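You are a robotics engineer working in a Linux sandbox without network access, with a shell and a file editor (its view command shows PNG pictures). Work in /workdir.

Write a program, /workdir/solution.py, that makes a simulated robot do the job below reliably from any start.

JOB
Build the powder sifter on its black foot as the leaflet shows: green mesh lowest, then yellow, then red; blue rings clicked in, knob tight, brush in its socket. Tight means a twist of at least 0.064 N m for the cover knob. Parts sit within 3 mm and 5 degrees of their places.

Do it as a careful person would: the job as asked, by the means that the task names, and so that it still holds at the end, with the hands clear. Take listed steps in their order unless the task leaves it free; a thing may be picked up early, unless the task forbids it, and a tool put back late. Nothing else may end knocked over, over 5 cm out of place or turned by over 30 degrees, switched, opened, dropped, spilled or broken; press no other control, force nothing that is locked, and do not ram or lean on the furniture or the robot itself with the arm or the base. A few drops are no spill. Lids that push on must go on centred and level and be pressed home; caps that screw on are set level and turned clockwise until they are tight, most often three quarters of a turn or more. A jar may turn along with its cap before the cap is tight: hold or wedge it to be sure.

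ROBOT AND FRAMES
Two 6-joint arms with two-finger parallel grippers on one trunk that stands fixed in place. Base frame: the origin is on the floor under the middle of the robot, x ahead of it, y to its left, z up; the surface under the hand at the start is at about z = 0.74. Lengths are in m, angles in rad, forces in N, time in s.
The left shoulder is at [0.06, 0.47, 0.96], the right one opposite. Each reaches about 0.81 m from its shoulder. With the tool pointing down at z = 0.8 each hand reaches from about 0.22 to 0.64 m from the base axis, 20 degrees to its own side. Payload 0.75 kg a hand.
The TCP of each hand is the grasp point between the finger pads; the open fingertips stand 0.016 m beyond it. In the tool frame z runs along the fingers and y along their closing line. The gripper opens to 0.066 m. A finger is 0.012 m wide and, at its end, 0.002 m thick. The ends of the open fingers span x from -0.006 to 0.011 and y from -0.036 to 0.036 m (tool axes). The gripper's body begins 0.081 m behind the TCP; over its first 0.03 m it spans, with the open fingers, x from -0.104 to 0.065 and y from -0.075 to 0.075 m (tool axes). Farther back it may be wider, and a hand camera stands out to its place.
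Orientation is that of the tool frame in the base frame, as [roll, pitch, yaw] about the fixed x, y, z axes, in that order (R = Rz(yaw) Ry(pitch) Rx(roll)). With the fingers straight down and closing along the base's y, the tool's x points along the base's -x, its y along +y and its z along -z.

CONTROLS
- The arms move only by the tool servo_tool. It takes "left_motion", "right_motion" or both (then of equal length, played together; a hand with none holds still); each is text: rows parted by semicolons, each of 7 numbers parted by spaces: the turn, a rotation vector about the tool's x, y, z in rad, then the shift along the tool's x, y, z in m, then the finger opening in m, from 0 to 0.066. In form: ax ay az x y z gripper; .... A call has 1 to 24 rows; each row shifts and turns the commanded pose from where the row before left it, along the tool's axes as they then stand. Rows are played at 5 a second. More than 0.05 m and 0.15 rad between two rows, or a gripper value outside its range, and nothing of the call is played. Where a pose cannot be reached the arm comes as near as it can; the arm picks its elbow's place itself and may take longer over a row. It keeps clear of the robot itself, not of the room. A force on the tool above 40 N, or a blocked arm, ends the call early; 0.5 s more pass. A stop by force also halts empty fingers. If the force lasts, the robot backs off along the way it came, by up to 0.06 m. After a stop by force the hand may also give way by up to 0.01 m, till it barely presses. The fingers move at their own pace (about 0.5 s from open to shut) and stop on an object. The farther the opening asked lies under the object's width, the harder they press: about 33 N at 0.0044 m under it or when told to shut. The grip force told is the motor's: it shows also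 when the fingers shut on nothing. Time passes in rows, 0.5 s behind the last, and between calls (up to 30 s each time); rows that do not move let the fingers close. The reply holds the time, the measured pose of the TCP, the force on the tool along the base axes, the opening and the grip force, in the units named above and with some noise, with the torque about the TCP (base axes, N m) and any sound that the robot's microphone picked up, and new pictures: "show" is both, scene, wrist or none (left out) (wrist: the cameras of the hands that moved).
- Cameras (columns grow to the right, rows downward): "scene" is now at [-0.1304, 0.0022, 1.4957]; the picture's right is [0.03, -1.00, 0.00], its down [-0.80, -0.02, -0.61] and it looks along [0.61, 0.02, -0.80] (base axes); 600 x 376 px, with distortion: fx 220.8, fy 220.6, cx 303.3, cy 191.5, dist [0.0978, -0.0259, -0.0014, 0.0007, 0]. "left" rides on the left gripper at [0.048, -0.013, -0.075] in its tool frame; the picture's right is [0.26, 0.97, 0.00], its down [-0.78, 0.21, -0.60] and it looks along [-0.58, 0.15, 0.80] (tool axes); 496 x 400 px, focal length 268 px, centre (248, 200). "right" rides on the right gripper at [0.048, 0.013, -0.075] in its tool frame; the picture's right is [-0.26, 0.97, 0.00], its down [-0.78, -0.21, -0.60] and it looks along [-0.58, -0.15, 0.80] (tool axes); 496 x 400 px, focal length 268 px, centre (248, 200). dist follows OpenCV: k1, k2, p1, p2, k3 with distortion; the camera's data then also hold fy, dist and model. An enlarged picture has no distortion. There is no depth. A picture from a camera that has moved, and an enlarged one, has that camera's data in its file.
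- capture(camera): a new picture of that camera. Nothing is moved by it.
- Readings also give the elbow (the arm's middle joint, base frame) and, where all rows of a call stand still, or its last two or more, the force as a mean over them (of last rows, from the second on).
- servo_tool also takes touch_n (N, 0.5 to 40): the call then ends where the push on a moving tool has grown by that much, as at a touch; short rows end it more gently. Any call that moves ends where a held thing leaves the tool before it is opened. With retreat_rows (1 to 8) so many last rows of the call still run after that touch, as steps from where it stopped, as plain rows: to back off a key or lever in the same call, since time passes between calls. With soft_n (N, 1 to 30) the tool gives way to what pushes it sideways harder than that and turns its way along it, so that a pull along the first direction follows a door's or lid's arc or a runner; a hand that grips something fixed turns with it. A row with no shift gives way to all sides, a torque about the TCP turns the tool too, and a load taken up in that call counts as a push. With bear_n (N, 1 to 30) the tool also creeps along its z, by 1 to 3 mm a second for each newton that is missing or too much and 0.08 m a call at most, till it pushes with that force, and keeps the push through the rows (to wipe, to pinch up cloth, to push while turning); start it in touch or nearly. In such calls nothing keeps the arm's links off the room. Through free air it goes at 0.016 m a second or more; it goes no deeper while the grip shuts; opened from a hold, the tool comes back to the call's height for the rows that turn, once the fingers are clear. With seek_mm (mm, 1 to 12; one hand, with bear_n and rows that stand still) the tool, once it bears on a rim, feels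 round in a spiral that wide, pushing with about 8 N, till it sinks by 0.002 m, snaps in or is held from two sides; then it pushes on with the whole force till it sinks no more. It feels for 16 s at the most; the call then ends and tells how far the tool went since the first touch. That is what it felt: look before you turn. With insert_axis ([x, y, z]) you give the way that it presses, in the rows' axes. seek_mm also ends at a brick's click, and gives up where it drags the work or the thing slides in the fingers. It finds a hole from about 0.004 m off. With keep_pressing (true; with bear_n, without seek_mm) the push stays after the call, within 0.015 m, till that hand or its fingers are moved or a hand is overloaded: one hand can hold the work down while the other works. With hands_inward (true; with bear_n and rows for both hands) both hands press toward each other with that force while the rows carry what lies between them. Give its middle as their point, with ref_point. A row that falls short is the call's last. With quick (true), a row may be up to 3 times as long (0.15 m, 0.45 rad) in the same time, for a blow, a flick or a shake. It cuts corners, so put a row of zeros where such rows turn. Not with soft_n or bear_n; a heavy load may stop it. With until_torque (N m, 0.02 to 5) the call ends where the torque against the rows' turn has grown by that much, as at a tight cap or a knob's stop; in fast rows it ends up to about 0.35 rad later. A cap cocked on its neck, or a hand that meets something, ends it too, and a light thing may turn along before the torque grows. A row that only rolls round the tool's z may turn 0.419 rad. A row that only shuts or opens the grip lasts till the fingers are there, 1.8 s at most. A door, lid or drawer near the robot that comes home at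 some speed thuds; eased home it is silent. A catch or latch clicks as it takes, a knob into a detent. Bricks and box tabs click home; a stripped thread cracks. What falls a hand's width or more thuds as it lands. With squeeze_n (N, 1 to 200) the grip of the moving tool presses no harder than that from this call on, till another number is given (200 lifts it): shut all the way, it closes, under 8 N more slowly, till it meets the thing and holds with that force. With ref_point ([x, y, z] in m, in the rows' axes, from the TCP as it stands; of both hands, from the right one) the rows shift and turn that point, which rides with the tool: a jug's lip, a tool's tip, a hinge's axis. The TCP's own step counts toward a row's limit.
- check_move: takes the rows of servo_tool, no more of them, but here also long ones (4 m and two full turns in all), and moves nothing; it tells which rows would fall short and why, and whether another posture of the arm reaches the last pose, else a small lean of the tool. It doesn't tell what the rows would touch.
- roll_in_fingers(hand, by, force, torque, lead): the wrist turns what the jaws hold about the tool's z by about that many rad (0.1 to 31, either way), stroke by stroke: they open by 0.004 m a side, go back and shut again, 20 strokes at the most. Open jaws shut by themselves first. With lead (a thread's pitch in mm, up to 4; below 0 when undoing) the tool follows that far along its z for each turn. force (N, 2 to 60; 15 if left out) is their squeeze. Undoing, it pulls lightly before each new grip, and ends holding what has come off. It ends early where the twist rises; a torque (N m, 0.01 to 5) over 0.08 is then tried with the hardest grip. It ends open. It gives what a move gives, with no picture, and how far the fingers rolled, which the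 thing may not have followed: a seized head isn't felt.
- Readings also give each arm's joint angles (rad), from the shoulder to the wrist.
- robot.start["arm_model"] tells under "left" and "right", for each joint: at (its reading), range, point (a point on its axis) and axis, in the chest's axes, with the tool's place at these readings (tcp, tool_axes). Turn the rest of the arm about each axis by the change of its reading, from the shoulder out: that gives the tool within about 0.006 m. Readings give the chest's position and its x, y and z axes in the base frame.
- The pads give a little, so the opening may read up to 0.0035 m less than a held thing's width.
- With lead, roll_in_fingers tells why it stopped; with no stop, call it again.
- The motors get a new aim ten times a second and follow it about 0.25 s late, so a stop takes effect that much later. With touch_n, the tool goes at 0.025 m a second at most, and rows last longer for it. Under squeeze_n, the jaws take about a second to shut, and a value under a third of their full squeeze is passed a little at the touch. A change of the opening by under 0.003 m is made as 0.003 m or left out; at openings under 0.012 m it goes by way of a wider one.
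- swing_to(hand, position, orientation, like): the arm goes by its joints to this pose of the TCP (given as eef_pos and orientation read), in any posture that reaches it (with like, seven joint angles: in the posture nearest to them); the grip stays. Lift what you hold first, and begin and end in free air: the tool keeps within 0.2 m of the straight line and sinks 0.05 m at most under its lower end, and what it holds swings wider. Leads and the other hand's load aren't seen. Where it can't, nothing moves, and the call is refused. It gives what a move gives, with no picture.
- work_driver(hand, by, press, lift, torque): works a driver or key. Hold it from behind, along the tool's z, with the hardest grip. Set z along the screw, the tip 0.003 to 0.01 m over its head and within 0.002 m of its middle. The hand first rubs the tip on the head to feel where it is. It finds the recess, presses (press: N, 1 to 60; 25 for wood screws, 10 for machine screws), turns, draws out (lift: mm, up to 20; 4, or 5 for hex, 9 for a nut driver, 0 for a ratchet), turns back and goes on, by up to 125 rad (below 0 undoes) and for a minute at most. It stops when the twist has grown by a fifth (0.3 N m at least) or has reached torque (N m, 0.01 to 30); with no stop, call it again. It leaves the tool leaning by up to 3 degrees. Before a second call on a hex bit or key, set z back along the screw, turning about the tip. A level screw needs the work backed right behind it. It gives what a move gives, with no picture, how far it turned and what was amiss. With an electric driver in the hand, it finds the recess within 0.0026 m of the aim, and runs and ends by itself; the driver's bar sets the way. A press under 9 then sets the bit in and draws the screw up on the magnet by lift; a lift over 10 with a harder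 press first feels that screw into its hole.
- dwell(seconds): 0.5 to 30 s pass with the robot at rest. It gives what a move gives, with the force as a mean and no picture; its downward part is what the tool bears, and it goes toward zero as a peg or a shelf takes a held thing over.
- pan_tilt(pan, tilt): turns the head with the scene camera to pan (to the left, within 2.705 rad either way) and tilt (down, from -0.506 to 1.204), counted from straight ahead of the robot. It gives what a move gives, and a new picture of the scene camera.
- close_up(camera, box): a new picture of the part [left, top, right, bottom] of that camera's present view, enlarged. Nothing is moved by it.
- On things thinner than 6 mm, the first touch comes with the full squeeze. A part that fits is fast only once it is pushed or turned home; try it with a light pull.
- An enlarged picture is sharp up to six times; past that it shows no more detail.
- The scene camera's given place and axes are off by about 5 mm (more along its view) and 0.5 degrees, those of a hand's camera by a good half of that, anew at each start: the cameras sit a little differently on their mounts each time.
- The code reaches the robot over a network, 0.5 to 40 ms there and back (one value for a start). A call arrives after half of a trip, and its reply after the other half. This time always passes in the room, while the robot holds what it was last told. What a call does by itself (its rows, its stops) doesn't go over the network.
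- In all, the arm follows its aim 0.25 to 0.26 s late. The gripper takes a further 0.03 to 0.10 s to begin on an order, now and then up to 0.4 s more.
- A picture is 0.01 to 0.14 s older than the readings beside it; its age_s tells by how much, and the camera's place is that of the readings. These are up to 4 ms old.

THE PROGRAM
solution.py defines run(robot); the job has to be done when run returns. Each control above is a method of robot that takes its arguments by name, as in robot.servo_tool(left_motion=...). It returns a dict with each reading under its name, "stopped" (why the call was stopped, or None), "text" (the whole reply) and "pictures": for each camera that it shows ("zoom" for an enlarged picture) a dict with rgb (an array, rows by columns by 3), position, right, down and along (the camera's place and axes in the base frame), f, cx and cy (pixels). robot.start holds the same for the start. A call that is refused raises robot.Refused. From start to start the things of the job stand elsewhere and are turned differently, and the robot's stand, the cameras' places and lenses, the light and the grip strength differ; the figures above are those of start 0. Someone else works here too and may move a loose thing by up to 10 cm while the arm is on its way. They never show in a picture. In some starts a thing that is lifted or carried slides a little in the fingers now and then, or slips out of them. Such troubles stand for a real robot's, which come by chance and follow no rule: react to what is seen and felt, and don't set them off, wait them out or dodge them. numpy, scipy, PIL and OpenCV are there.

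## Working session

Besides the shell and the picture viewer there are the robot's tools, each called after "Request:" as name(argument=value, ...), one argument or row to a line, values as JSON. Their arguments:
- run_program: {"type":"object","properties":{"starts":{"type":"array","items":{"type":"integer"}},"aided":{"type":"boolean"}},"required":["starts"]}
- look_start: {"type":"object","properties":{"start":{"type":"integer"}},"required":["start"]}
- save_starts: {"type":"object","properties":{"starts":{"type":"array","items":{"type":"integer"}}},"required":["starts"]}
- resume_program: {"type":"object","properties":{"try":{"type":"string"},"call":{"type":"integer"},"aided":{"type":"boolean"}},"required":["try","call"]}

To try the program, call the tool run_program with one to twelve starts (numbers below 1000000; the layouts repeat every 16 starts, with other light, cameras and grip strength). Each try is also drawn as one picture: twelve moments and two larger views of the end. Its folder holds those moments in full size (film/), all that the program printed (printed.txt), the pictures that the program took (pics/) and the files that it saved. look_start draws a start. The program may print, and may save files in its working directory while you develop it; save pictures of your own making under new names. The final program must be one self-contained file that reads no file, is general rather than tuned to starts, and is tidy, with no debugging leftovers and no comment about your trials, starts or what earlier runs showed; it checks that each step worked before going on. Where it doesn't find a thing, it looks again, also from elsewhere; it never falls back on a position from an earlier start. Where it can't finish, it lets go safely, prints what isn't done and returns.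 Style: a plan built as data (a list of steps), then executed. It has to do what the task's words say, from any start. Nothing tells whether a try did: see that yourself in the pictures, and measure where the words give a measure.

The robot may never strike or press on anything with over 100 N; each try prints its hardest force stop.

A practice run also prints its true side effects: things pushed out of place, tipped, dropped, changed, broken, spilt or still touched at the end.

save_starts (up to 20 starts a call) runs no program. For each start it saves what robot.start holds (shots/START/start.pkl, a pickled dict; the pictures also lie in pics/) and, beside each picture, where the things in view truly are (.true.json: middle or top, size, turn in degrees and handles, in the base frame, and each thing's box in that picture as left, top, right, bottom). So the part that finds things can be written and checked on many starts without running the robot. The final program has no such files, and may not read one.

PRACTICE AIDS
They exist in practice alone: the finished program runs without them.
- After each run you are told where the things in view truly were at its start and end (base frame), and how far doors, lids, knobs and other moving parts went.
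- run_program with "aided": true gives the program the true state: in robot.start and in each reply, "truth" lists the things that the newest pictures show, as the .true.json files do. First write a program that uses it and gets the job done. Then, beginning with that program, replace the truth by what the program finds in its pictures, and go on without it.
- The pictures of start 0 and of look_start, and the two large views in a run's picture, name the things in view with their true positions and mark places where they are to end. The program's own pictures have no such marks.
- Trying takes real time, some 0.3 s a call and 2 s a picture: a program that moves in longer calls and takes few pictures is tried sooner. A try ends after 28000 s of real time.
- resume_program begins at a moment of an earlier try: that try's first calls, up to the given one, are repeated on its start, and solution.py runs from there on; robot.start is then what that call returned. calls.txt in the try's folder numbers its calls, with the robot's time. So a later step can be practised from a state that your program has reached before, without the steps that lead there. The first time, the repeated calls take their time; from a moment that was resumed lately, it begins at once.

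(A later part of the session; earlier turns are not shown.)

View /workdir/pics/m.png

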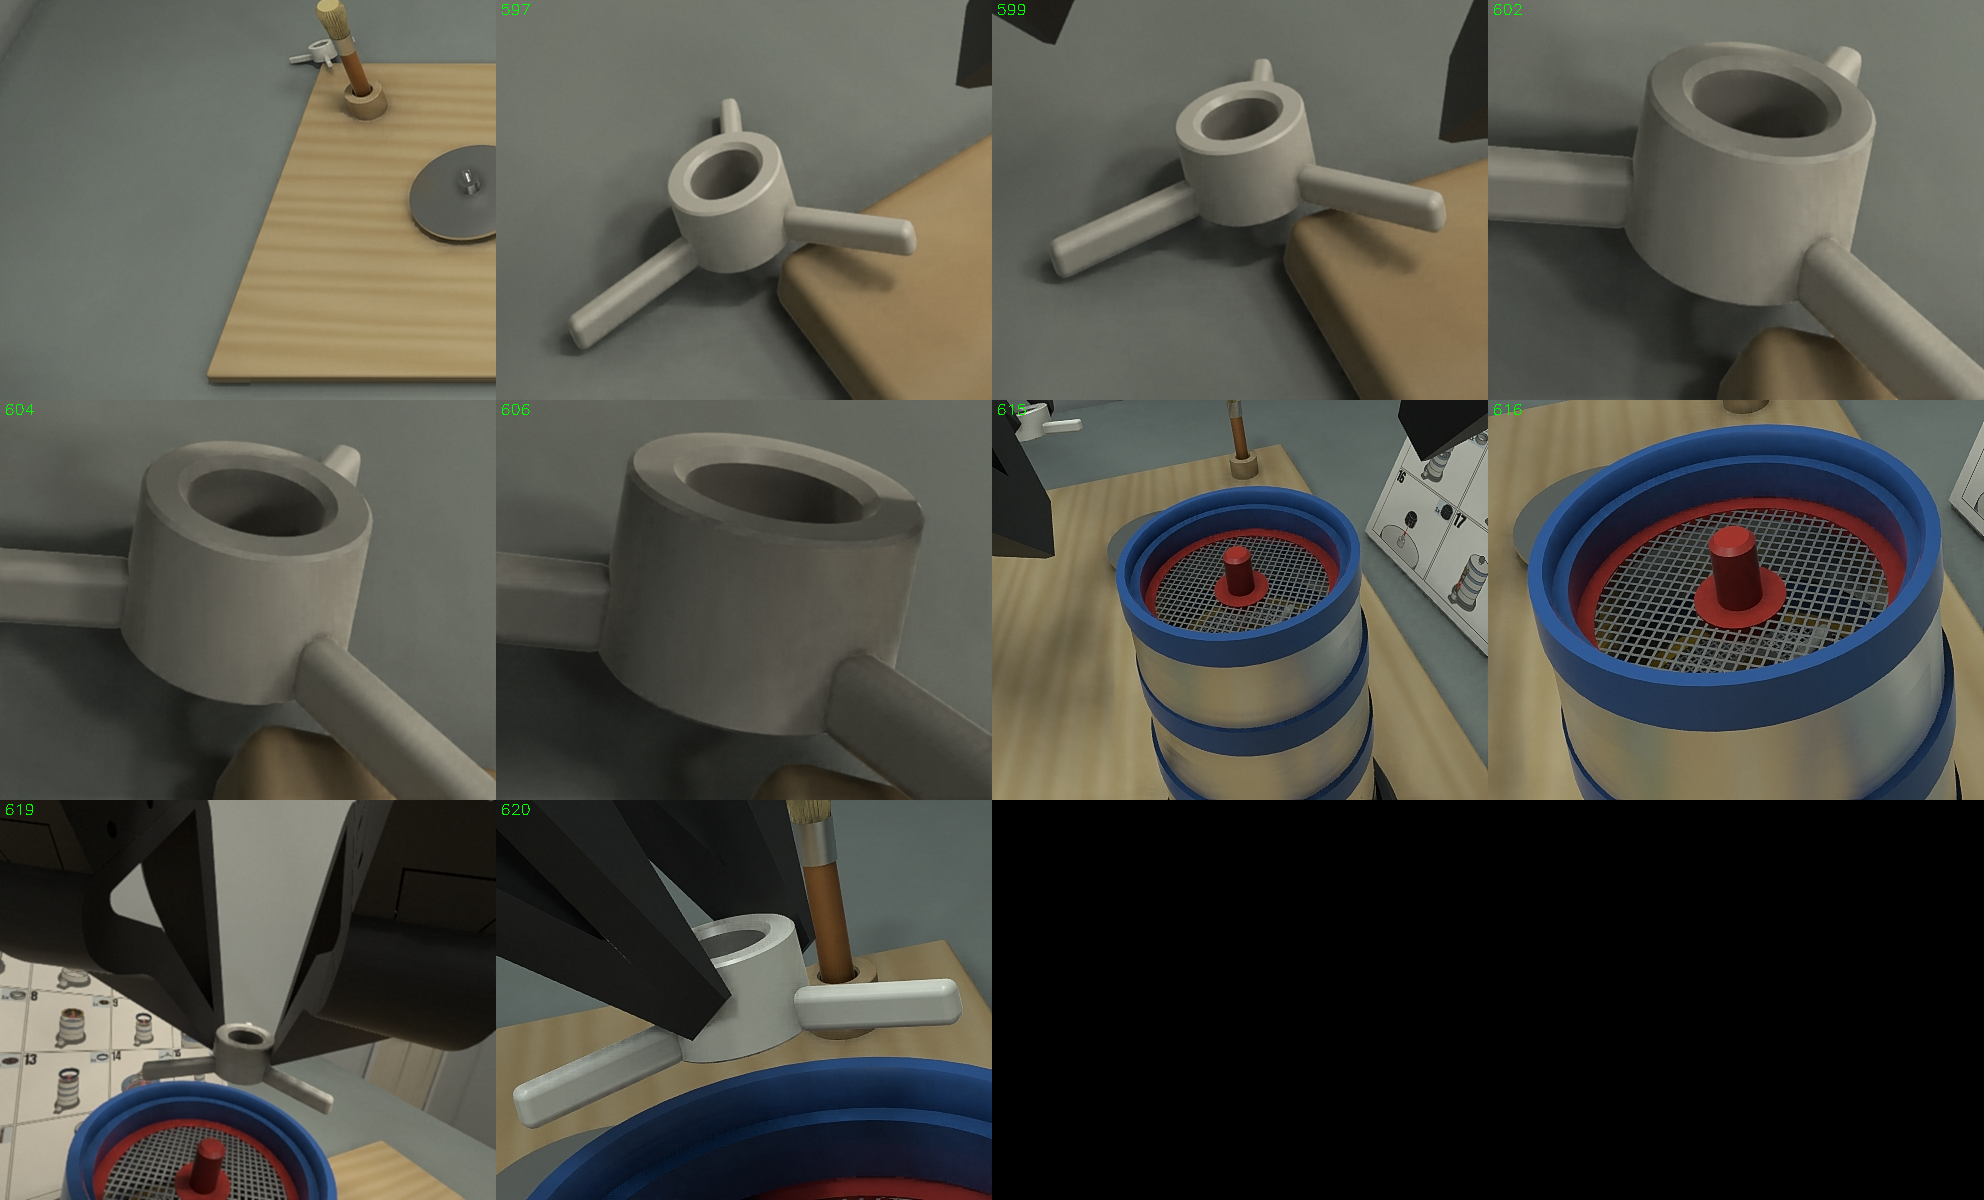

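```bash
cd /workdir/dev; sed -n 1,84p mock.py; sed -n 1,58p src/d_arm.py
```

```text
"""Kinematic stand-in for the robot with faked vision, to exercise the logic: mock.py START SEED FAULT_RATE [experiment.py]"""
import sys, os, json, pickle, time
sys.path.insert(0, '/workdir/dev')
import build as _b
start, seed, rate = int(sys.argv[1]), int(sys.argv[2]), float(sys.argv[3])
src = _b.text('lib', *sys.argv[4:5])
os.makedirs(f'/tmp/mock/x_start{start}', exist_ok=True); os.chdir(f'/tmp/mock/x_start{start}'); open('log.txt', 'w'); open('src.py', 'w').write(src)
exec(compile(src, 'src.py', 'exec'))
exec(open('/workdir/dev/truthy.py').read())
rng = np.random.default_rng(seed)
def fault(k=1.0): return rng.random() < rate * k
record_view = lambda *a: None
S0 = pickle.load(open(f'/workdir/shots/{start % 16}/start.pkl', 'rb'))
parts = truth_things(json.load(open(f'/workdir/shots/{start % 16}/pics/000_scene.true.json'))['things'])
XY = {0: (.55, -.11), 5: (.6, -.11), 11: (.6, -.11), 6: (.55, -.01), 8: (.65, -.01), 9: (.6, -.06), 12: (.6, -.06), 10: (.6, .04), 14: (.6, .04)}.get(start % 16, (.6, -.01))
foot = Pose([XY[0] - .059, XY[1], BOARD]); stack = [Thing(FOOT, foot), Thing(SOCKET, foot.shifted(SOCKET_ON_FOOT))]
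SEATS = {PAN: {FOOT: 14.4}, FRAME: {PAN: 29, RING: 12.3, FRAME: 30}, MESH: {FRAME: 25}, RING: {FRAME: 29.7}, SWEEPER: {MESH: 4}, COVER: {RING: 13.3, PAN: 30, FRAME: 31}, KNOB: {COVER: 29}, BRUSH: {SOCKET: -2.5}}
def note(*a): log('      WORLD', *a)
class Robot:
    class Refused(Exception): pass
    def __init__(s):
        s.start = S0; s.t = 0; s.snap = False; s.presses = 0
        s.k = {h: Kinematics(S0['arm_model'][h], np.array(S0['chest position'])) for h in OTHER}
        s.q = {h: np.delete(S0[h + '_joint angles'], 2) for h in OTHER}
        s.aim = {h: s.k[h].forward(s.q[h]) for h in OTHER}; s.pose = dict(s.aim); s.width = {h: WIDE for h in OTHER}; s.held = {h: None for h in OTHER}
        s.bias = {h: Pose(rng.normal(size=3) * 0.004) for h in OTHER}
        s.mount = {h: s.pose[h].inverse() * View(S0['pictures'][h]).pose for h in OTHER}
    def true(s, h): return s.bias[h] * s.pose[h]
    def set(s, h, aim):
        s.aim[h] = aim; q = s.k[h].joints(aim, s.q[h])
        if q is None: note('unreachable row'); return
        a = Arm.__new__(Arm); a.model = s.k[h]; s.q[h] = q + a.sag(q); before = s.pose[h]; s.pose[h] = s.k[h].forward(s.q[h])
        if s.held[h]:
            t, off = s.held[h]
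            if t.shape is KNOB and t in stack and s.squeeze < 100:
                t.pose = Pose(t.pose.p + UP * rotvec(s.pose[h].R @ before.R.T)[2] / 6.28 * 0.001); cover = [x for x in stack if x.shape is COVER][0]; t.pose.p[2] = max(t.pose.p[2], cover.pose.p[2] + 0.023)
            else: t.pose = s.true(h) * off
    squeeze = 200
    def release(s, h):
        t, _ = s.held[h]; s.held[h] = None
        if t in stack: return
        for b in stack[::-1]:
            if b.shape in SEATS[t.shape]:
                seat = b.pose.raised(SEATS[t.shape][b.shape] * MM); d = t.pose.p - seat.p
                if norm(d[:2]) < 0.003 and d[2] < 0.02:
                    t.pose = seat; stack.append(t)
                    if fault(1.5) and t.shape is not RING: t.pose = Pose.standing(seat.p + [0.002, 0, 0.009], [0.09, 0, 1]); note('askew', t.shape.name)
                    note('seated', t.shape.name, d * 1e3); return
                break
        p = t.pose.p * [1, 1, 0] + UP * BOARD
        if norm(p - foot.p) < 0.12: p = foot.p + unit(p - foot.p + [-0.01, 0, 0]) * 0.13
        t.pose = Pose(p); note('on board', t.shape.name, p)
    def fingers(s, h, w):
        if s.held[h]:
            if w > s.held[h][0].shape.thickness: s.release(h); s.width[h] = w
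            return
        if w < 0.002 < s.width[h]:
            for t in sorted(parts, key=lambda t: abs(t.pose.into(s.true(h).out(TIP))[2] - t.shape.pinch_height) - (t.shape is KNOB and s.squeeze < 100)):
                l = t.pose.into(s.true(h).out(TIP))
                if abs(np.hypot(*l[:2]) - t.shape.pinch_radius) < 0.012 and abs(l[2] - t.shape.pinch_height) < 0.016:
                    if t in stack and s.squeeze > 100:
                        if t.shape is RING and s.presses == 0: break
                        stack.remove(t)
                    s.held[h] = (t, s.true(h).inverse() * t.pose); s.width[h] = t.shape.thickness - 0.0005; return
        s.width[h] = w
    def reply(s, stopped=None, pictures=None):
        r = dict(stopped=stopped, t=s.t, text='heard: snap' if s.snap else '', pictures=pictures or {}); s.snap = False
        for h in OTHER:
            r.update({h + '_eef_pos': s.pose[h].p, h + '_orientation': Rotation.from_matrix(s.pose[h].R).as_euler('xyz'), h + '_width': s.width[h], h + '_joint angles': np.insert(s.q[h], 2, 0),
                      h + '_wrist_force': [0, 0, 0], h + '_ft_torque': [0, 0, 0], h + '_grip_force': 0})
        return r
    def chance(s, h):
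        if s.held[h] and s.held[h][0] not in stack and fault(0.3): note('slip'); s.release(h); s.width[h] = 0.0
    def swing_to(s, hand, position, orientation, like):
        if fault(0.3): raise s.Refused('no way')
        s.t += 2.5; s.q[hand] = np.delete(like, 2); s.set(hand, Pose(position, Rotation.from_euler('xyz', orientation).as_matrix())); s.chance(hand)
        if not s.held[hand] and fault(0.2):
            t = min((t for t in parts if t not in stack), key=lambda t: norm(t.pose.p - s.pose[hand].p), default=None)
            if t and not any(x and x[0] is t for x in s.held.values()) and t.shape is not BRUSH:
                p = t.pose.p + heading(rng.random() * 7) * 0.08
                if all(norm((p - o.pose.p)[:2]) > 0.11 for o in parts + stack if o is not t): t.pose = Pose(p); note('moved', t.shape.name)
        return s.reply()
    def servo_tool(s, left_motion=None, right_motion=None, squeeze_n=None, touch_n=None, **k):
        s.squeeze = squeeze_n or s.squeeze; stop = None

# -------------------------------------------------------------------- arms

class Kinematics:
    """An arm with a waist, a shoulder, an elbow and a wrist of three crossing axes."""
    FLANGE = np.array([[0.0, 0, 1], [0, 1, 0], [-1, 0, 0]])

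    def __init__(self, model, chest):
        at, points = np.array(model['at']), np.array(model['point']) + chest
        self.shoulder, elbow, wrist = points[[1, 3, 5]]
        self.upper, self.fore = norm(elbow - self.shoulder), norm(wrist - elbow)
        self.tool = norm(np.array(model['tcp']) + chest - wrist)
        self.sense = np.sign(model['axis'][0][2])
        forward = heading(self.sense * at[0])
        self.crank = np.arctan2((elbow - self.shoulder) @ forward, (elbow - self.shoulder)[2]) - at[1]
        self.limits = np.delete(np.array(model['range']), 2, axis=0)

    def forward(self, q):
        waist = about(2, self.sense * q[0])
        fore = waist @ about(1, q[1] + q[2] - np.pi / 2)
        R = fore @ about(0, self.sense * q[3]) @ about(1, q[4]) @ about(0, self.sense * q[5]) @ self.FLANGE
        elbow = self.shoulder + self.upper * (waist @ about(1, q[1] + self.crank))[:, 2]
        return Pose(elbow + self.fore * fore[:, 0] + self.tool * R[:, 2], R)

    def stretch(self, pose):
        """How much farther the wrist could be from the shoulder."""
        return self.upper + self.fore - norm(pose.p - self.tool * pose.axis - self.shoulder)

    def joints(self, pose, near=None):
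        """Joint angles for the pose, with the forearm rolled least or most like near; None if there are none."""
        line = pose.p - self.tool * pose.axis - self.shoulder
        length = norm(line)
        if not 0.1 < length < self.upper + self.fore:
            return None
        drop = np.arctan2(norm(line[:2]), line[2])
        upper = drop - np.arccos((self.upper ** 2 + length ** 2 - self.fore ** 2) / (2 * self.upper * length))
        fore = drop + np.arccos((self.fore ** 2 + length ** 2 - self.upper ** 2) / (2 * self.fore * length))
        m = (about(2, azimuth_of(line)) @ about(1, fore - np.pi / 2)).T @ pose.R @ self.FLANGE.T
        roll, spin = np.arctan2(m[1, 0], -m[2, 0]), np.arctan2(m[0, 1], m[0, 2])
        pitch = np.arccos(np.clip(m[0, 0], -1, 1))
        if abs(wrap(roll - (0 if near is None else self.sense * near[3]))) > np.pi / 2:
            roll, pitch, spin = wrap(roll + np.pi), -pitch, wrap(spin + np.pi)
        q = np.array([self.sense * azimuth_of(line), upper - self.crank, fore - upper + self.crank,
                      self.sense * roll, pitch, self.sense * spin])
        return q if np.all((q > self.limits[:, 0] + 0.03) & (q < self.limits[:, 1] - 0.03)) else None


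class Arm:
    """One arm.  It keeps track of its aim, the commanded pose, which the soft joints trail."""
    SLACK = np.array([0.014, 0.045, 0.03, 0.03, 0.03, 0.03])        # joint travel that outruns friction and play
    FRICTION = np.array([0.005, 0.028, 0.018, 0.01, 0.01, 0.01])    # travel of the aim before a joint turns back
    STIFFNESS = np.array([100, 400, 330, 30, 55, 30])               # N m for each rad that a joint trails
    EASING = (0.14, 0.32, 0.48, 0.61, 0.72, 0.81, 0.88, 0.94, 0.98, 1)

    def __init__(self, rig, side):
        self.rig, self.side = rig, side
        self.model = Kinematics(rig.reading['arm_model'][side], np.array(rig.reading['chest position']))
        self.aim = None
```

```bash
cd /workdir/dev; wc -l src/*.py; cat src/e_room.py
```

```text
   138 src/a_head.py
   105 src/b_parts.py
   283 src/c_vision.py
   288 src/d_arm.py
   260 src/e_room.py
   111 src/f_survey.py
   371 src/g_place.py
   519 src/h_work.py
    59 src/z_main.py
  2134 total


# -------------------------------------------------------------------- room

class Thing:
    """A part in the room."""

    def __init__(self, shape, pose, colour=None):
        self.shape, self.pose, self.kind = shape, pose, (shape, colour)

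    @property
    def middle(self):
        return self.pose.raised(self.shape.middle).p

    def cylinders(self):
        """Upright cylinders (x, y, radius, top) that hold it."""
        radius, top = self.shape.bulk.T
        ends = self.pose.out(top[:, None] * UP)
        rows = np.column_stack([ends[:, :2], radius, ends[:, 2] + radius * np.sin(self.pose.tilt)])
        if self.pose.tilt > 30 * DEG:
            rows = np.vstack([rows, [*self.pose.p[:2], radius.max(), self.pose.p[2] + radius.max()]])
        return rows


class Space:
    """The free space over the board between some things, with the leaflet behind."""

    def __init__(self, things, feet):
        self.cylinders = np.vstack([[0, 0, 0, 0]] + [thing.cylinders() for thing in things])
        self.foot = feet[0].pose.p if feet else np.array([2.0, 0, 0])

    def gaps(self, points):
        """How far each point is from the nearest thing."""
        x, y, radius, top = self.cylinders.T
        beside = np.hypot(points[:, :1] - x, points[:, 1:2] - y) - radius
        above = points[:, 2:] - top
        gaps = np.where((beside > 0) & (above > 0), np.hypot(beside, above), np.maximum(beside, above))
        behind, aside, _ = (points - self.foot).T
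        return np.minimum(gaps.min(1), np.maximum(LEAFLET[0] - behind, abs(aside) - LEAFLET[1]))

    def clearance(self, pose, body, resting=None):
        """The least room left round a hand's body, allowing for errors that grow with the way from its tip.

        The fingers may come as low as they need next to a resting part that they are to take.
        """
        points = pose.out(body)
        heights = points[:, 2] - BOARD
        if resting is not None:
            local = resting.into(points)
            near = np.hypot(local[:, 0], local[:, 1]) < 0.07
            heights = np.where(near, np.minimum(local[:, 2], points[:, 2] - TABLE) + 0.012, heights)
        return float((np.minimum(self.gaps(points), heights) - 0.05 * np.linalg.norm(body - TIP, axis=1)).min())


def distance_between(first, second):
    return float(cdist(first, second).min())


def strain(arm, pose):
    """How ill the pose suits the arm's joints: 0 if well, endless if not at all."""
    q = arm.model.joints(pose)
    if q is None:
        return np.inf
    margins = np.array([(arm.model.stretch(pose) - 0.012) / 0.025, (1.2 - q[1]) / 0.15, (2.85 - q[2]) / 0.3,
                        (1.45 - abs(q[3])) / 0.2, (abs(q[4]) - 0.17) / 0.3, (2.8 - abs(q[5])) / 0.4])
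    return np.inf if margins.min() < 0 else float(3 * (np.maximum(1 - margins, 0) ** 2).sum())


def strain_along(arm, pose, rise):
    """As strain, for the way from the pose straight up by rise, on which the wrist must not turn over."""
    high = pose.shifted(rise * UP)
    worst = max(strain(arm, pose), strain(arm, high))
    return worst if worst < np.inf and wrist_travel(arm, pose, arm.model.joints(high)) < 1 else np.inf


def wrist_travel(arm, pose, joints):
    """How far the wrist's joints have to turn from those angles to the pose."""
    return norm((arm.model.joints(pose) - joints)[3:])


def crowding(clearance, least=0.002, ample=0.02):
    return np.inf if clearance < least else 4 * max((ample - clearance) / (ample - least), 0) ** 2


def viewing_pose(arm, target, azimuth, lean, distance):
    """The tool's pose that shows the target at that distance, midway in front of the fingertips."""
    R = tool_axes(azimuth, lean)
    sight = unit([-np.tan(OFF_AXIS), -arm.mount.p[1] / 0.1, 1])
    return Pose(target - R @ (arm.mount.p + distance * sight), R)


def parking_pose(arm):
    """Where a hand is out of the way of the other, and of the scene camera."""
    return Pose([0.36, arm.model.shoulder[1], 1.12], tool_axes(0, 30 * DEG))


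def lookouts(arm, foot):
    """Poses from which a hand's camera sees its half of the board, from several sides."""
    side = np.sign(arm.model.shoulder[1])
    for x, y, swerve in ((0.03, 0.38, 0), (-0.1, 0.33, -40), (0.03, 0.12, 0), (-0.12, 0.08, 0), (-0.05, 0.52, 0)):
        target = foot + (x, side * y, 0)
        pose = viewing_pose(arm, target, azimuth_of(target - arm.model.shoulder) + side * swerve * DEG, 22 * DEG, 0.36)
        if strain(arm, pose) < np.inf:
            yield pose


def waiting_pose(hover):
    """Where a hand waits with its part, beside the stack and out of the other's sight line."""
    pose = hover.shifted(-0.12 * unit(hover.R[:, 2] * [1, 1, 0] + hover.R[:, 0] * [-0.3, -0.3, 0]))
    return pose.shifted(UP * max(0.01, 0.87 - pose.p[2]))


# ---------------------------------------------------------------- planning

AZIMUTHS = np.arange(-100, 101, 10) * DEG       # of the tool's lean, from the line out of the shoulder
LEANS = np.array([0, 12, 22, 30, 36, 41, 46]) * DEG
OFF_AXIS = 18 * DEG                             # of a hand camera's sight line, from the tool's axis
HOVER = 0.035                                   # over first touch, till the part has been seen there


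def headings(arm, point):
    return azimuth_of(point - arm.model.shoulder) + AZIMUTHS


def poses_along(arm, stops):
    """The tool's poses as the arm swings through the stops (pose, joint angles near those wanted)."""
    joints = [arm.joints] + [arm.model.joints(*stop) for stop in stops]
    return [arm.model.forward(q) for a, b in zip(joints, joints[1:])
            for q in np.linspace(a, b, int(abs(b - a).max() / 0.08) + 3)]


def route(arm, aim, body, space):
    """The stops of the lowest way to the aim that keeps the hand's body clear."""
    def over(pose, q, height):
        inward = unit((arm.model.shoulder - pose.p) * [1, 1, 0])
        highs = [pose.shifted(UP * (height - pose.p[2]) + pull * inward) for pull in np.arange(0, 0.12, 0.02)]
        return [(high, q) for high in highs if pose.p[2] < height - 0.02 and arm.model.joints(high, q) is not None][:1]

    end = arm.model.joints(aim)
    if end is None:
        raise Setback('out of reach')
    detours = [[]]
    for height in (0.88, 0.94, 1.0, 1.07):
        first, last = over(arm.pose, arm.joints, height), over(aim, end, height)
        detours += [first, last, first + last]
    wanted = min([0.025] + [space.clearance(pose, body) - 0.004 for pose in (arm.pose, aim)])
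    options = []
    for detour in sorted(detours, key=len):
        stops = detour + [(aim, end)]
        options.append((min(space.clearance(pose, body) for pose in poses_along(arm, stops)), stops))
        if options[-1][0] >= wanted:
            break
    if max(o[0] for o in options) < wanted: log('   TIGHT route', arm.side, 'clear %.0f wanted %.0f' % (max(o[0] for o in options) * 1e3, wanted * 1e3))  #DBG
    return max(options, key=lambda option: option[0])[1]


def best_pick(arm, thing, lean, side, space, as_it_stands=False):
    """The cost and the grasp of the best way to take the thing; if asked, from the arm's present posture."""
    body = hand_points(thing.shape.opening)
    options = [(np.inf, None)]
    for azimuth in headings(arm, thing.middle):
        grasp = Grasp(thing.shape, azimuth, lean, side)
        tool = thing.pose * grasp.tool
        cost = strain_along(arm, tool, 0.045)
        if cost < np.inf:
            cost += 1.2 * wrist_travel(arm, tool, arm.joints) if as_it_stands else 0
            options.append((cost + crowding(space.clearance(tool, body, thing.pose)), grasp))
    return min(options, key=lambda option: option[0])


def best_put(arm, shape, seat, rise, lean, side, space):
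    """The cost and the grasp, turned about the part's axis, of the best way to lower it by rise on its seat.

    Some reach is kept in hand, as it may take that to set the part level.
    """
    body = hand_points(shape.opening)
    options = [(np.inf, None)]
    for azimuth, swerve in zip(headings(arm, seat.p), AZIMUTHS):
        grasp = Grasp(shape, azimuth, lean, side)
        tool = seat * grasp.tool
        cost = strain_along(arm, tool, rise)
        if cost < np.inf:
            cost += 3 * max((0.045 - arm.model.stretch(tool)) / 0.02, 0) ** 2 + 0.5 * abs(swerve)
            options.append((cost + crowding(space.clearance(tool, body, seat), 0.006), grasp))
    return min(options, key=lambda option: option[0])


def best_view(arm, thing, tool, space):
    """The pose from which a hand looks at a thing before it takes it with the tool at that pose."""
    body = hand_points(WIDE)
    distance = 0.15 + thing.shape.radius + thing.shape.height / 3
    options = []
    for azimuth in headings(arm, thing.middle):
        for lean in np.arange(0, 55, 8) * DEG:
            pose = viewing_pose(arm, thing.middle, azimuth, lean, distance)
            cost = strain(arm, pose)
            if cost < np.inf:
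                cost += 2 * norm(rotvec(tool.R.T @ pose.R)) + wrist_travel(arm, pose, arm.model.joints(tool))
                cost += 4 * max(lean - 25 * DEG, 0)
                options.append((cost + crowding(space.clearance(pose, body), 0.01, 0.03), pose))
    cost, pose = min(options, key=lambda option: option[0], default=(np.inf, None))
    if cost == np.inf:
        raise Setback('there is no place to look at the %s from' % thing.shape.name)
    return pose


def best_post(eye, target, space, others, blind_spots):
    """The best pose from which a hand can watch the target, given the points that the other hand will take up."""
    body = hand_points(WIDE)
    options = []
    for azimuth, swerve in zip(headings(eye, target), AZIMUTHS):
        for lean, distance in np.array([(37, 0.25), (37, 0.29), (27, 0.27), (44, 0.28), (37, 0.33)]) * (DEG, 1):
            post = viewing_pose(eye, target, azimuth, lean, distance)
            if eye.model.joints(post) is None or eye.model.stretch(post) < 0.01:
                continue
            line = np.linspace(post.out(eye.mount.p), target, 12)[:8]
            cost = (crowding(space.clearance(post, body), 0.015, 0.04) + crowding(space.gaps(line).min(), 0.0, 0.03)
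                    + crowding(distance_between(post.out(body), others), 0.06, 0.1)
                    + crowding(distance_between(line, others), 0.02, 0.06)
                    + sum(max(1 - norm(line[0] - spot) / 0.12, 0) for spot in blind_spots))
            options.append((cost + 0.7 * abs(swerve) + 20 * distance + 3 * abs(lean - 37 * DEG), post))
    cost, post = min(options, key=lambda option: option[0], default=(np.inf, None))
    if cost == np.inf:
        raise Setback('there is no place to watch from')
    return post


def best_press(arm, ring, holder, space):
    """The cost and the pose of the best way for shut fingertips to press on a ring, opposite the holding tool."""
    body, others = hand_points(0.0), holder.out(hand_points(RING.thickness))
    inward = azimuth_of(holder.out(TIP) - ring.p)
    options = [(np.inf, None)]
    for swerve in np.arange(-50, 51, 10) * DEG:
        for lean in np.arange(30, 61, 6) * DEG:
            R = tool_axes(inward + swerve, lean)
            pose = Pose(ring.p + RING.height * UP - 48 * MM * heading(inward) - R @ HEEL, R)
            cost = strain_along(arm, pose, 0.03)
            if cost < np.inf:
                cost += crowding(space.clearance(pose, body), 0.005) + 1.5 * abs(swerve) + lean
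                options.append((cost + crowding(distance_between(pose.out(body), others), 0.025, 0.08), pose))
    return min(options, key=lambda option: option[0])


def best_stroke(arm, knob, space):
    """The tool's poses, in the knob's frame, along the widest clockwise stroke about its axis."""
    body, radial = hand_points(KNOB.opening), azimuth_of(knob.p - arm.model.shoulder)

    def suits(tool):
        q = arm.model.joints(knob * tool)
        return (q is not None and abs(q[4]) > 0.4 and arm.model.stretch(knob * tool) > 0.02
                and space.clearance(knob * tool, body) > 0.006)

    options = []
    for lean in np.arange(30, 58, 3) * DEG:
        tools = [Grasp(KNOB, radial - swerve, lean, 0).tool.raised(5 * MM).shifted(-2 * MM * UP)
                 for swerve in np.arange(-8, 9) * 7.5 * DEG]
        while len(tools) > 3 and not all(map(suits, tools)):
            tools = tools[1:-1]
        options.append((len(tools) - 5 * lean, tools))
    return max(options, key=lambda option: option[0])[1]
```

```bash
cd /workdir/dev; cat src/d_arm.py
```

```text
# -------------------------------------------------------------------- arms

class Kinematics:
    """An arm with a waist, a shoulder, an elbow and a wrist of three crossing axes."""
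    FLANGE = np.array([[0.0, 0, 1], [0, 1, 0], [-1, 0, 0]])

    def __init__(self, model, chest):
        at, points = np.array(model['at']), np.array(model['point']) + chest
        self.shoulder, elbow, wrist = points[[1, 3, 5]]
        self.upper, self.fore = norm(elbow - self.shoulder), norm(wrist - elbow)
        self.tool = norm(np.array(model['tcp']) + chest - wrist)
        self.sense = np.sign(model['axis'][0][2])
        forward = heading(self.sense * at[0])
        self.crank = np.arctan2((elbow - self.shoulder) @ forward, (elbow - self.shoulder)[2]) - at[1]
        self.limits = np.delete(np.array(model['range']), 2, axis=0)

    def forward(self, q):
        waist = about(2, self.sense * q[0])
        fore = waist @ about(1, q[1] + q[2] - np.pi / 2)
        R = fore @ about(0, self.sense * q[3]) @ about(1, q[4]) @ about(0, self.sense * q[5]) @ self.FLANGE
        elbow = self.shoulder + self.upper * (waist @ about(1, q[1] + self.crank))[:, 2]
        return Pose(elbow + self.fore * fore[:, 0] + self.tool * R[:, 2], R)

    def stretch(self, pose):
        """How much farther the wrist could be from the shoulder."""
        return self.upper + self.fore - norm(pose.p - self.tool * pose.axis - self.shoulder)

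    def joints(self, pose, near=None):
        """Joint angles for the pose, with the forearm rolled least or most like near; None if there are none."""
        line = pose.p - self.tool * pose.axis - self.shoulder
        length = norm(line)
        if not 0.1 < length < self.upper + self.fore:
            return None
        drop = np.arctan2(norm(line[:2]), line[2])
        upper = drop - np.arccos((self.upper ** 2 + length ** 2 - self.fore ** 2) / (2 * self.upper * length))
        fore = drop + np.arccos((self.fore ** 2 + length ** 2 - self.upper ** 2) / (2 * self.fore * length))
        m = (about(2, azimuth_of(line)) @ about(1, fore - np.pi / 2)).T @ pose.R @ self.FLANGE.T
        roll, spin = np.arctan2(m[1, 0], -m[2, 0]), np.arctan2(m[0, 1], m[0, 2])
        pitch = np.arccos(np.clip(m[0, 0], -1, 1))
        if abs(wrap(roll - (0 if near is None else self.sense * near[3]))) > np.pi / 2:
            roll, pitch, spin = wrap(roll + np.pi), -pitch, wrap(spin + np.pi)
        q = np.array([self.sense * azimuth_of(line), upper - self.crank, fore - upper + self.crank,
                      self.sense * roll, pitch, self.sense * spin])
        return q if np.all((q > self.limits[:, 0] + 0.03) & (q < self.limits[:, 1] - 0.03)) else None


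class Arm:
    """One arm.  It keeps track of its aim, the commanded pose, which the soft joints trail."""
    SLACK = np.array([0.014, 0.045, 0.03, 0.03, 0.03, 0.03])        # joint travel that outruns friction and play
    FRICTION = np.array([0.005, 0.028, 0.018, 0.01, 0.01, 0.01])    # travel of the aim before a joint turns back
    STIFFNESS = np.array([100, 400, 330, 30, 55, 30])               # N m for each rad that a joint trails
    EASING = (0.14, 0.32, 0.48, 0.61, 0.72, 0.81, 0.88, 0.94, 0.98, 1)

    def __init__(self, rig, side):
        self.rig, self.side = rig, side
        self.model = Kinematics(rig.reading['arm_model'][side], np.array(rig.reading['chest position']))
        self.aim = None
        self.opening = WIDE
        self.backwards = np.array([1, -1, -1, 1, 1, 1])     # how the joints turn against a descent
        self.mount = self.pose.inverse() * View(rig.reading['pictures'][side]).pose     # of its camera

    def read(self, name):
        return np.array(self.rig.reading['%s_%s' % (self.side, name)])

    @property
    def pose(self):
        return Pose(self.read('eef_pos'), Rotation.from_euler('xyz', self.read('orientation')).as_matrix())

    @property
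    def joints(self):
        return np.delete(self.read('joint angles'), 2)

    @property
    def width(self):
        return float(self.read('width'))

    def solve(self, pose):
        """Joint angles for the pose in the arm's present posture."""
        q = self.model.joints(pose, self.joints)
        if q is None:
            raise Setback('the %s arm does not reach' % self.side)
        return q

    def against_sag(self, pose):
        """The aim at which the arm comes to rest at about this pose."""
        q = self.model.joints(pose)
        if q is None:
            raise Setback('out of reach')
        return self.model.forward(q - self.sag(q))

    def sag(self, q):
        """How far each joint gives under the weight of the links, by how level these lie."""
        upper, fore = np.sin(q[1] + self.model.crank), np.sin(q[1] + q[2])
        tool = self.model.forward(q).axis @ heading(self.model.sense * q[0])
        shoulder, elbow = 0.0075 * upper + 0.005 * fore + 0.002 * tool, 0.012 * fore + 0.004 * tool
        return np.array([0, shoulder, elbow, 0, 0.008 * tool, 0])

    def swing(self, aim, near=None, halvings=2):
        """Goes by the joints to the aim, through free air; by halves if the whole way is refused."""
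        q = self.model.joints(aim, near)
        if q is None:
            raise Setback('out of reach')
        try:
            stopped = self.rig.call('swing_to', hand=self.side, position=aim.p.tolist(),
                                    orientation=Rotation.from_matrix(aim.R).as_euler('xyz').tolist(),
                                    like=np.insert(q, 2, 0).tolist())
        except Refusal:
            if not halvings:
                raise
            for stop in ((self.joints + q) / 2, q):
                self.swing(self.model.forward(stop), stop, halvings - 1)
            return
        self.aim = self.pose if stopped else aim
        record_arm(self, 'swing')  #DBG
        if stopped:
            raise Setback('the %s arm was stopped on its way' % self.side)

    def rows(self, aims, opening=None):
        """The rows that take the aim through these aims."""
        self.opening = self.opening if opening is None else opening
        steps = [start.inverse() * end for start, end in zip([self.aim] + aims, aims)]
        self.aim = aims[-1]
        return '; '.join(' '.join('%.6f' % v for v in (*rotvec(step.R), *step.p, self.opening)) for step in steps)

    def follow(self, aims, opening=None, **options):
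        """Plays one row for each aim, or more where that would be too long; tells whether it ended early."""
        aims = [aim for start, end in zip([self.aim] + aims, aims) for aim in self.line(start, end, 0.048, 0.146)]
        return any(self.rig.move({self: aims[at:at + 24]}, opening, **options) for at in range(0, len(aims), 24))

    def pressing(self, aim, force):
        """The aim at which fingertips that just touch at the given one press straight down with the force."""
        q = self.solve(aim)
        levers = np.array([self.model.forward(q + 1e-4 * e).out(TIP)[2] - aim.out(TIP)[2] for e in np.eye(6)]) / 1e-4
        return self.model.forward(q - force * levers / self.STIFFNESS)

    def line(self, start, end, step=0.04, angle=0.13):
        count = max(norm(end.p - start.p) / step, norm(rotvec(start.R.T @ end.R)) / angle, 1)
        return [start.towards(end, share) for share in np.linspace(0, 1, int(np.ceil(count - 1e-6)) + 1)[1:]]

    def glide(self, *aims, step=0.04, opening=None, **options):
        """Goes in straight lines through the aims."""
        path = []
        for start, end in zip((self.aim,) + aims, aims):
            path += self.line(start, end, step)
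        if self.follow(path, opening, **options):
            raise Setback('the %s arm was stopped on its way' % self.side)

    def come_down_to(self, aim, up=UP, opening=None):
        """Ends at the aim with every joint having last turned as it does in a descent.

        Friction and play then always lie on the same side, so that small changes of the aim
        are followed exactly, and so is a further descent.
        """
        now, q = self.solve(self.aim), self.solve(aim)
        rise = self.solve(aim.shifted(0.01 * up)) - q
        self.backwards = np.where(abs(rise) > 0.001, np.sign(rise), self.backwards)
        back = q + self.backwards * self.SLACK
        back[1] = q[1] - self.SLACK[1]
        while (self.model.forward(back).p - aim.p) @ up < 0.02 and back[1] > q[1] - 0.12:
            back[1] -= 0.005
        lifted = self.model.forward(now - (np.arange(6) == 1) * np.clip(now[1] - back[1], 0, 0.03))
        high = self.model.forward(back)
        path = self.line(self.aim, lifted, 0.03) + self.line(lifted, high, 0.02) + [high]
        path += [self.model.forward(back + share * (q - back)) for share in self.EASING]
        if self.follow(path, opening):
            raise Setback('the %s arm was stopped on its way' % self.side)

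    def rise(self, by):
        """Goes straight up after a descent: the aim first takes up the friction of each joint."""
        q = self.solve(self.aim)
        senses = np.clip((self.solve(self.aim.shifted(0.01 * unit(by))) - q) / 0.002, -1, 1)
        taut = self.model.forward(q + senses * self.FRICTION)
        self.glide(taut, taut.shifted(by), step=0.012)

    def back_off(self):
        """Lifts the hand straight up or, where that fails, by the shoulder alone."""
        try:
            self.solve(self.aim.shifted(0.05 * UP))
            self.rise(0.04 * UP)
        except Setback:
            q = self.joints - self.sag(self.joints) + [0, -0.1, 0.02, 0, 0, 0]
            self.swing(self.model.forward(q), q)

    def grip(self, opening, rows=3, **options):
        return self.follow([self.aim] * rows, opening, **options)


class Rig:
    """The robot: its newest readings, its arms and its cameras."""

    def __init__(self, robot):
        self.robot = robot
        self.reading = dict(robot.start)
        self.arms = {side: Arm(self, side) for side in OTHER}
        self.cameras = dict(robot.start['pictures'])
        self.tilts = cycle([0.9, 0.88, 0.92])   # of the head, so that no look is the same as the last
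        self.clicks = 0                         # rings heard to snap in, less those heard to pop out

    def call(self, control, **arguments):
        """Uses a control and returns why it was stopped, if it was."""
        try:
            reply = getattr(self.robot, control)(**arguments)
        except self.robot.Refused as refusal:
            raise Refusal('%s was refused: %s' % (control, refusal))
        self.reading.update(reply)
        self.cameras.update(reply['pictures'])
        self.clicks += ('snap' in reply['text']) - ('pop' in reply['text'])
        return reply['stopped']

    def move(self, paths, opening=None, **options):
        """Plays the aims of one or both arms together; returns why that ended early, if it did."""
        before = {arm: (arm.aim, arm.opening) for arm in paths}
        try:
            stopped = self.call('servo_tool', **options,
                                **{arm.side + '_motion': arm.rows(aims, opening) for arm, aims in paths.items()})
        except Setback:
            for arm in paths:
                arm.aim, arm.opening = before[arm]
            raise
        for arm in paths:
            record_arm(arm, 'servo')  #DBG
            if stopped:
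                arm.aim = arm.pose
        return stopped

    def move_together(self, aims, shares):
        """Takes both arms to their aims, with a row for each of those shares of the way."""
        self.move({arm: [arm.aim.towards(aim, share) for share in shares] for arm, aim in aims.items()})

    def placed(self, camera, view, anchor):
        """Gives a hand camera's view its measured mount, the anchor's correction and the fingers as blinds."""
        arm = self.arms.get(camera)
        if arm:
            tool = anchor * arm.pose
            view.pose = tool * arm.mount
            view.blinds = [(NOTHING.in_fingers(HERE, arm.width), tool)]
        return view

    def shoot(self, camera, box):
        """A new picture of that box of the camera's view, or of all of it."""
        if box:
            self.call('close_up', camera=camera, box=box)
        else:
            self.call('capture', camera=camera)
        return self.cameras['zoom' if box else camera]

    def look(self, camera, points=None, anchor=HERE):
        """A new view, enlarged to just hold the points if there are any.  Grainy pictures are averaged."""
        box = None if points is None else self.placed(camera, View(self.cameras[camera]), anchor).box_round(points)
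        picture = self.shoot(camera, box)
        count = min(round((View(picture).grain / GRAIN) ** 2), 4)
        shots = [picture['rgb']] + [self.shoot(camera, box)['rgb'] for _ in range(count - 1)]
        view = self.placed(camera, View(dict(picture, rgb=np.mean(shots, axis=0).round().astype(np.uint8))), anchor)
        if len(shots) > 1: log('   grain', camera, len(shots), '%.4f %.4f' % (View(picture).grain, view.grain))  #DBG
        record_view(self, camera, view)  #DBG
        return view

    def panorama(self):
        """The whole work area, put together from enlarged pictures of the scene camera."""
        self.call('pan_tilt', pan=0.0, tilt=next(self.tilts))
        picture = dict(self.cameras['scene'], rgb=np.zeros((720, 2200, 3), np.uint8), f=1150, fy=1150, cx=1100, cy=330,
                       dist=np.zeros(5))
        whole = View(picture)
        for left in range(0, 2200, 550):
            for top in (0, 360):
                corners = [whole.on_level((left + u, top + v), TABLE) for u in (-6, 556) for v in (-6, 366)]
                tile = self.look('scene', corners)
                scale = whole.f / tile.f
                warp = np.column_stack([np.diag(scale), whole.centre - scale * tile.centre - (left, top)])
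                whole.rgb[top:top + 360, left:left + 550] = cv2.warpAffine(
                    tile.rgb, warp, (550, 360), flags=cv2.INTER_CUBIC, borderMode=cv2.BORDER_REPLICATE)
        record_view(self, 'scene', whole)  #DBG
        return whole

    def measure_mount(self, arm):
        """Corrects the place of a hand's camera by where it sees its own fingertips."""
        view = self.look(arm.side, around(arm.pose, 0.045, -0.012, 0.022))
        view.blinds = []
        found = fit(fingertips(arm.width), arm.pose, view, 2.5 * MM, 0.2 * DEG)
        log('mount', arm.side, arm.pose.into(found.pose.p) * 1e3, found.score)  #DBG
        if found.score > 0.45:
            arm.mount = found.pose.inverse() * view.pose


def around(pose, radius, low=0.0, high=0.0):
    """Points that enclose a cylinder about the pose's axis."""
    return pose.out([radius * heading(a) + z * UP for a in np.arange(12) * np.pi / 6 for z in (low, high)])
```

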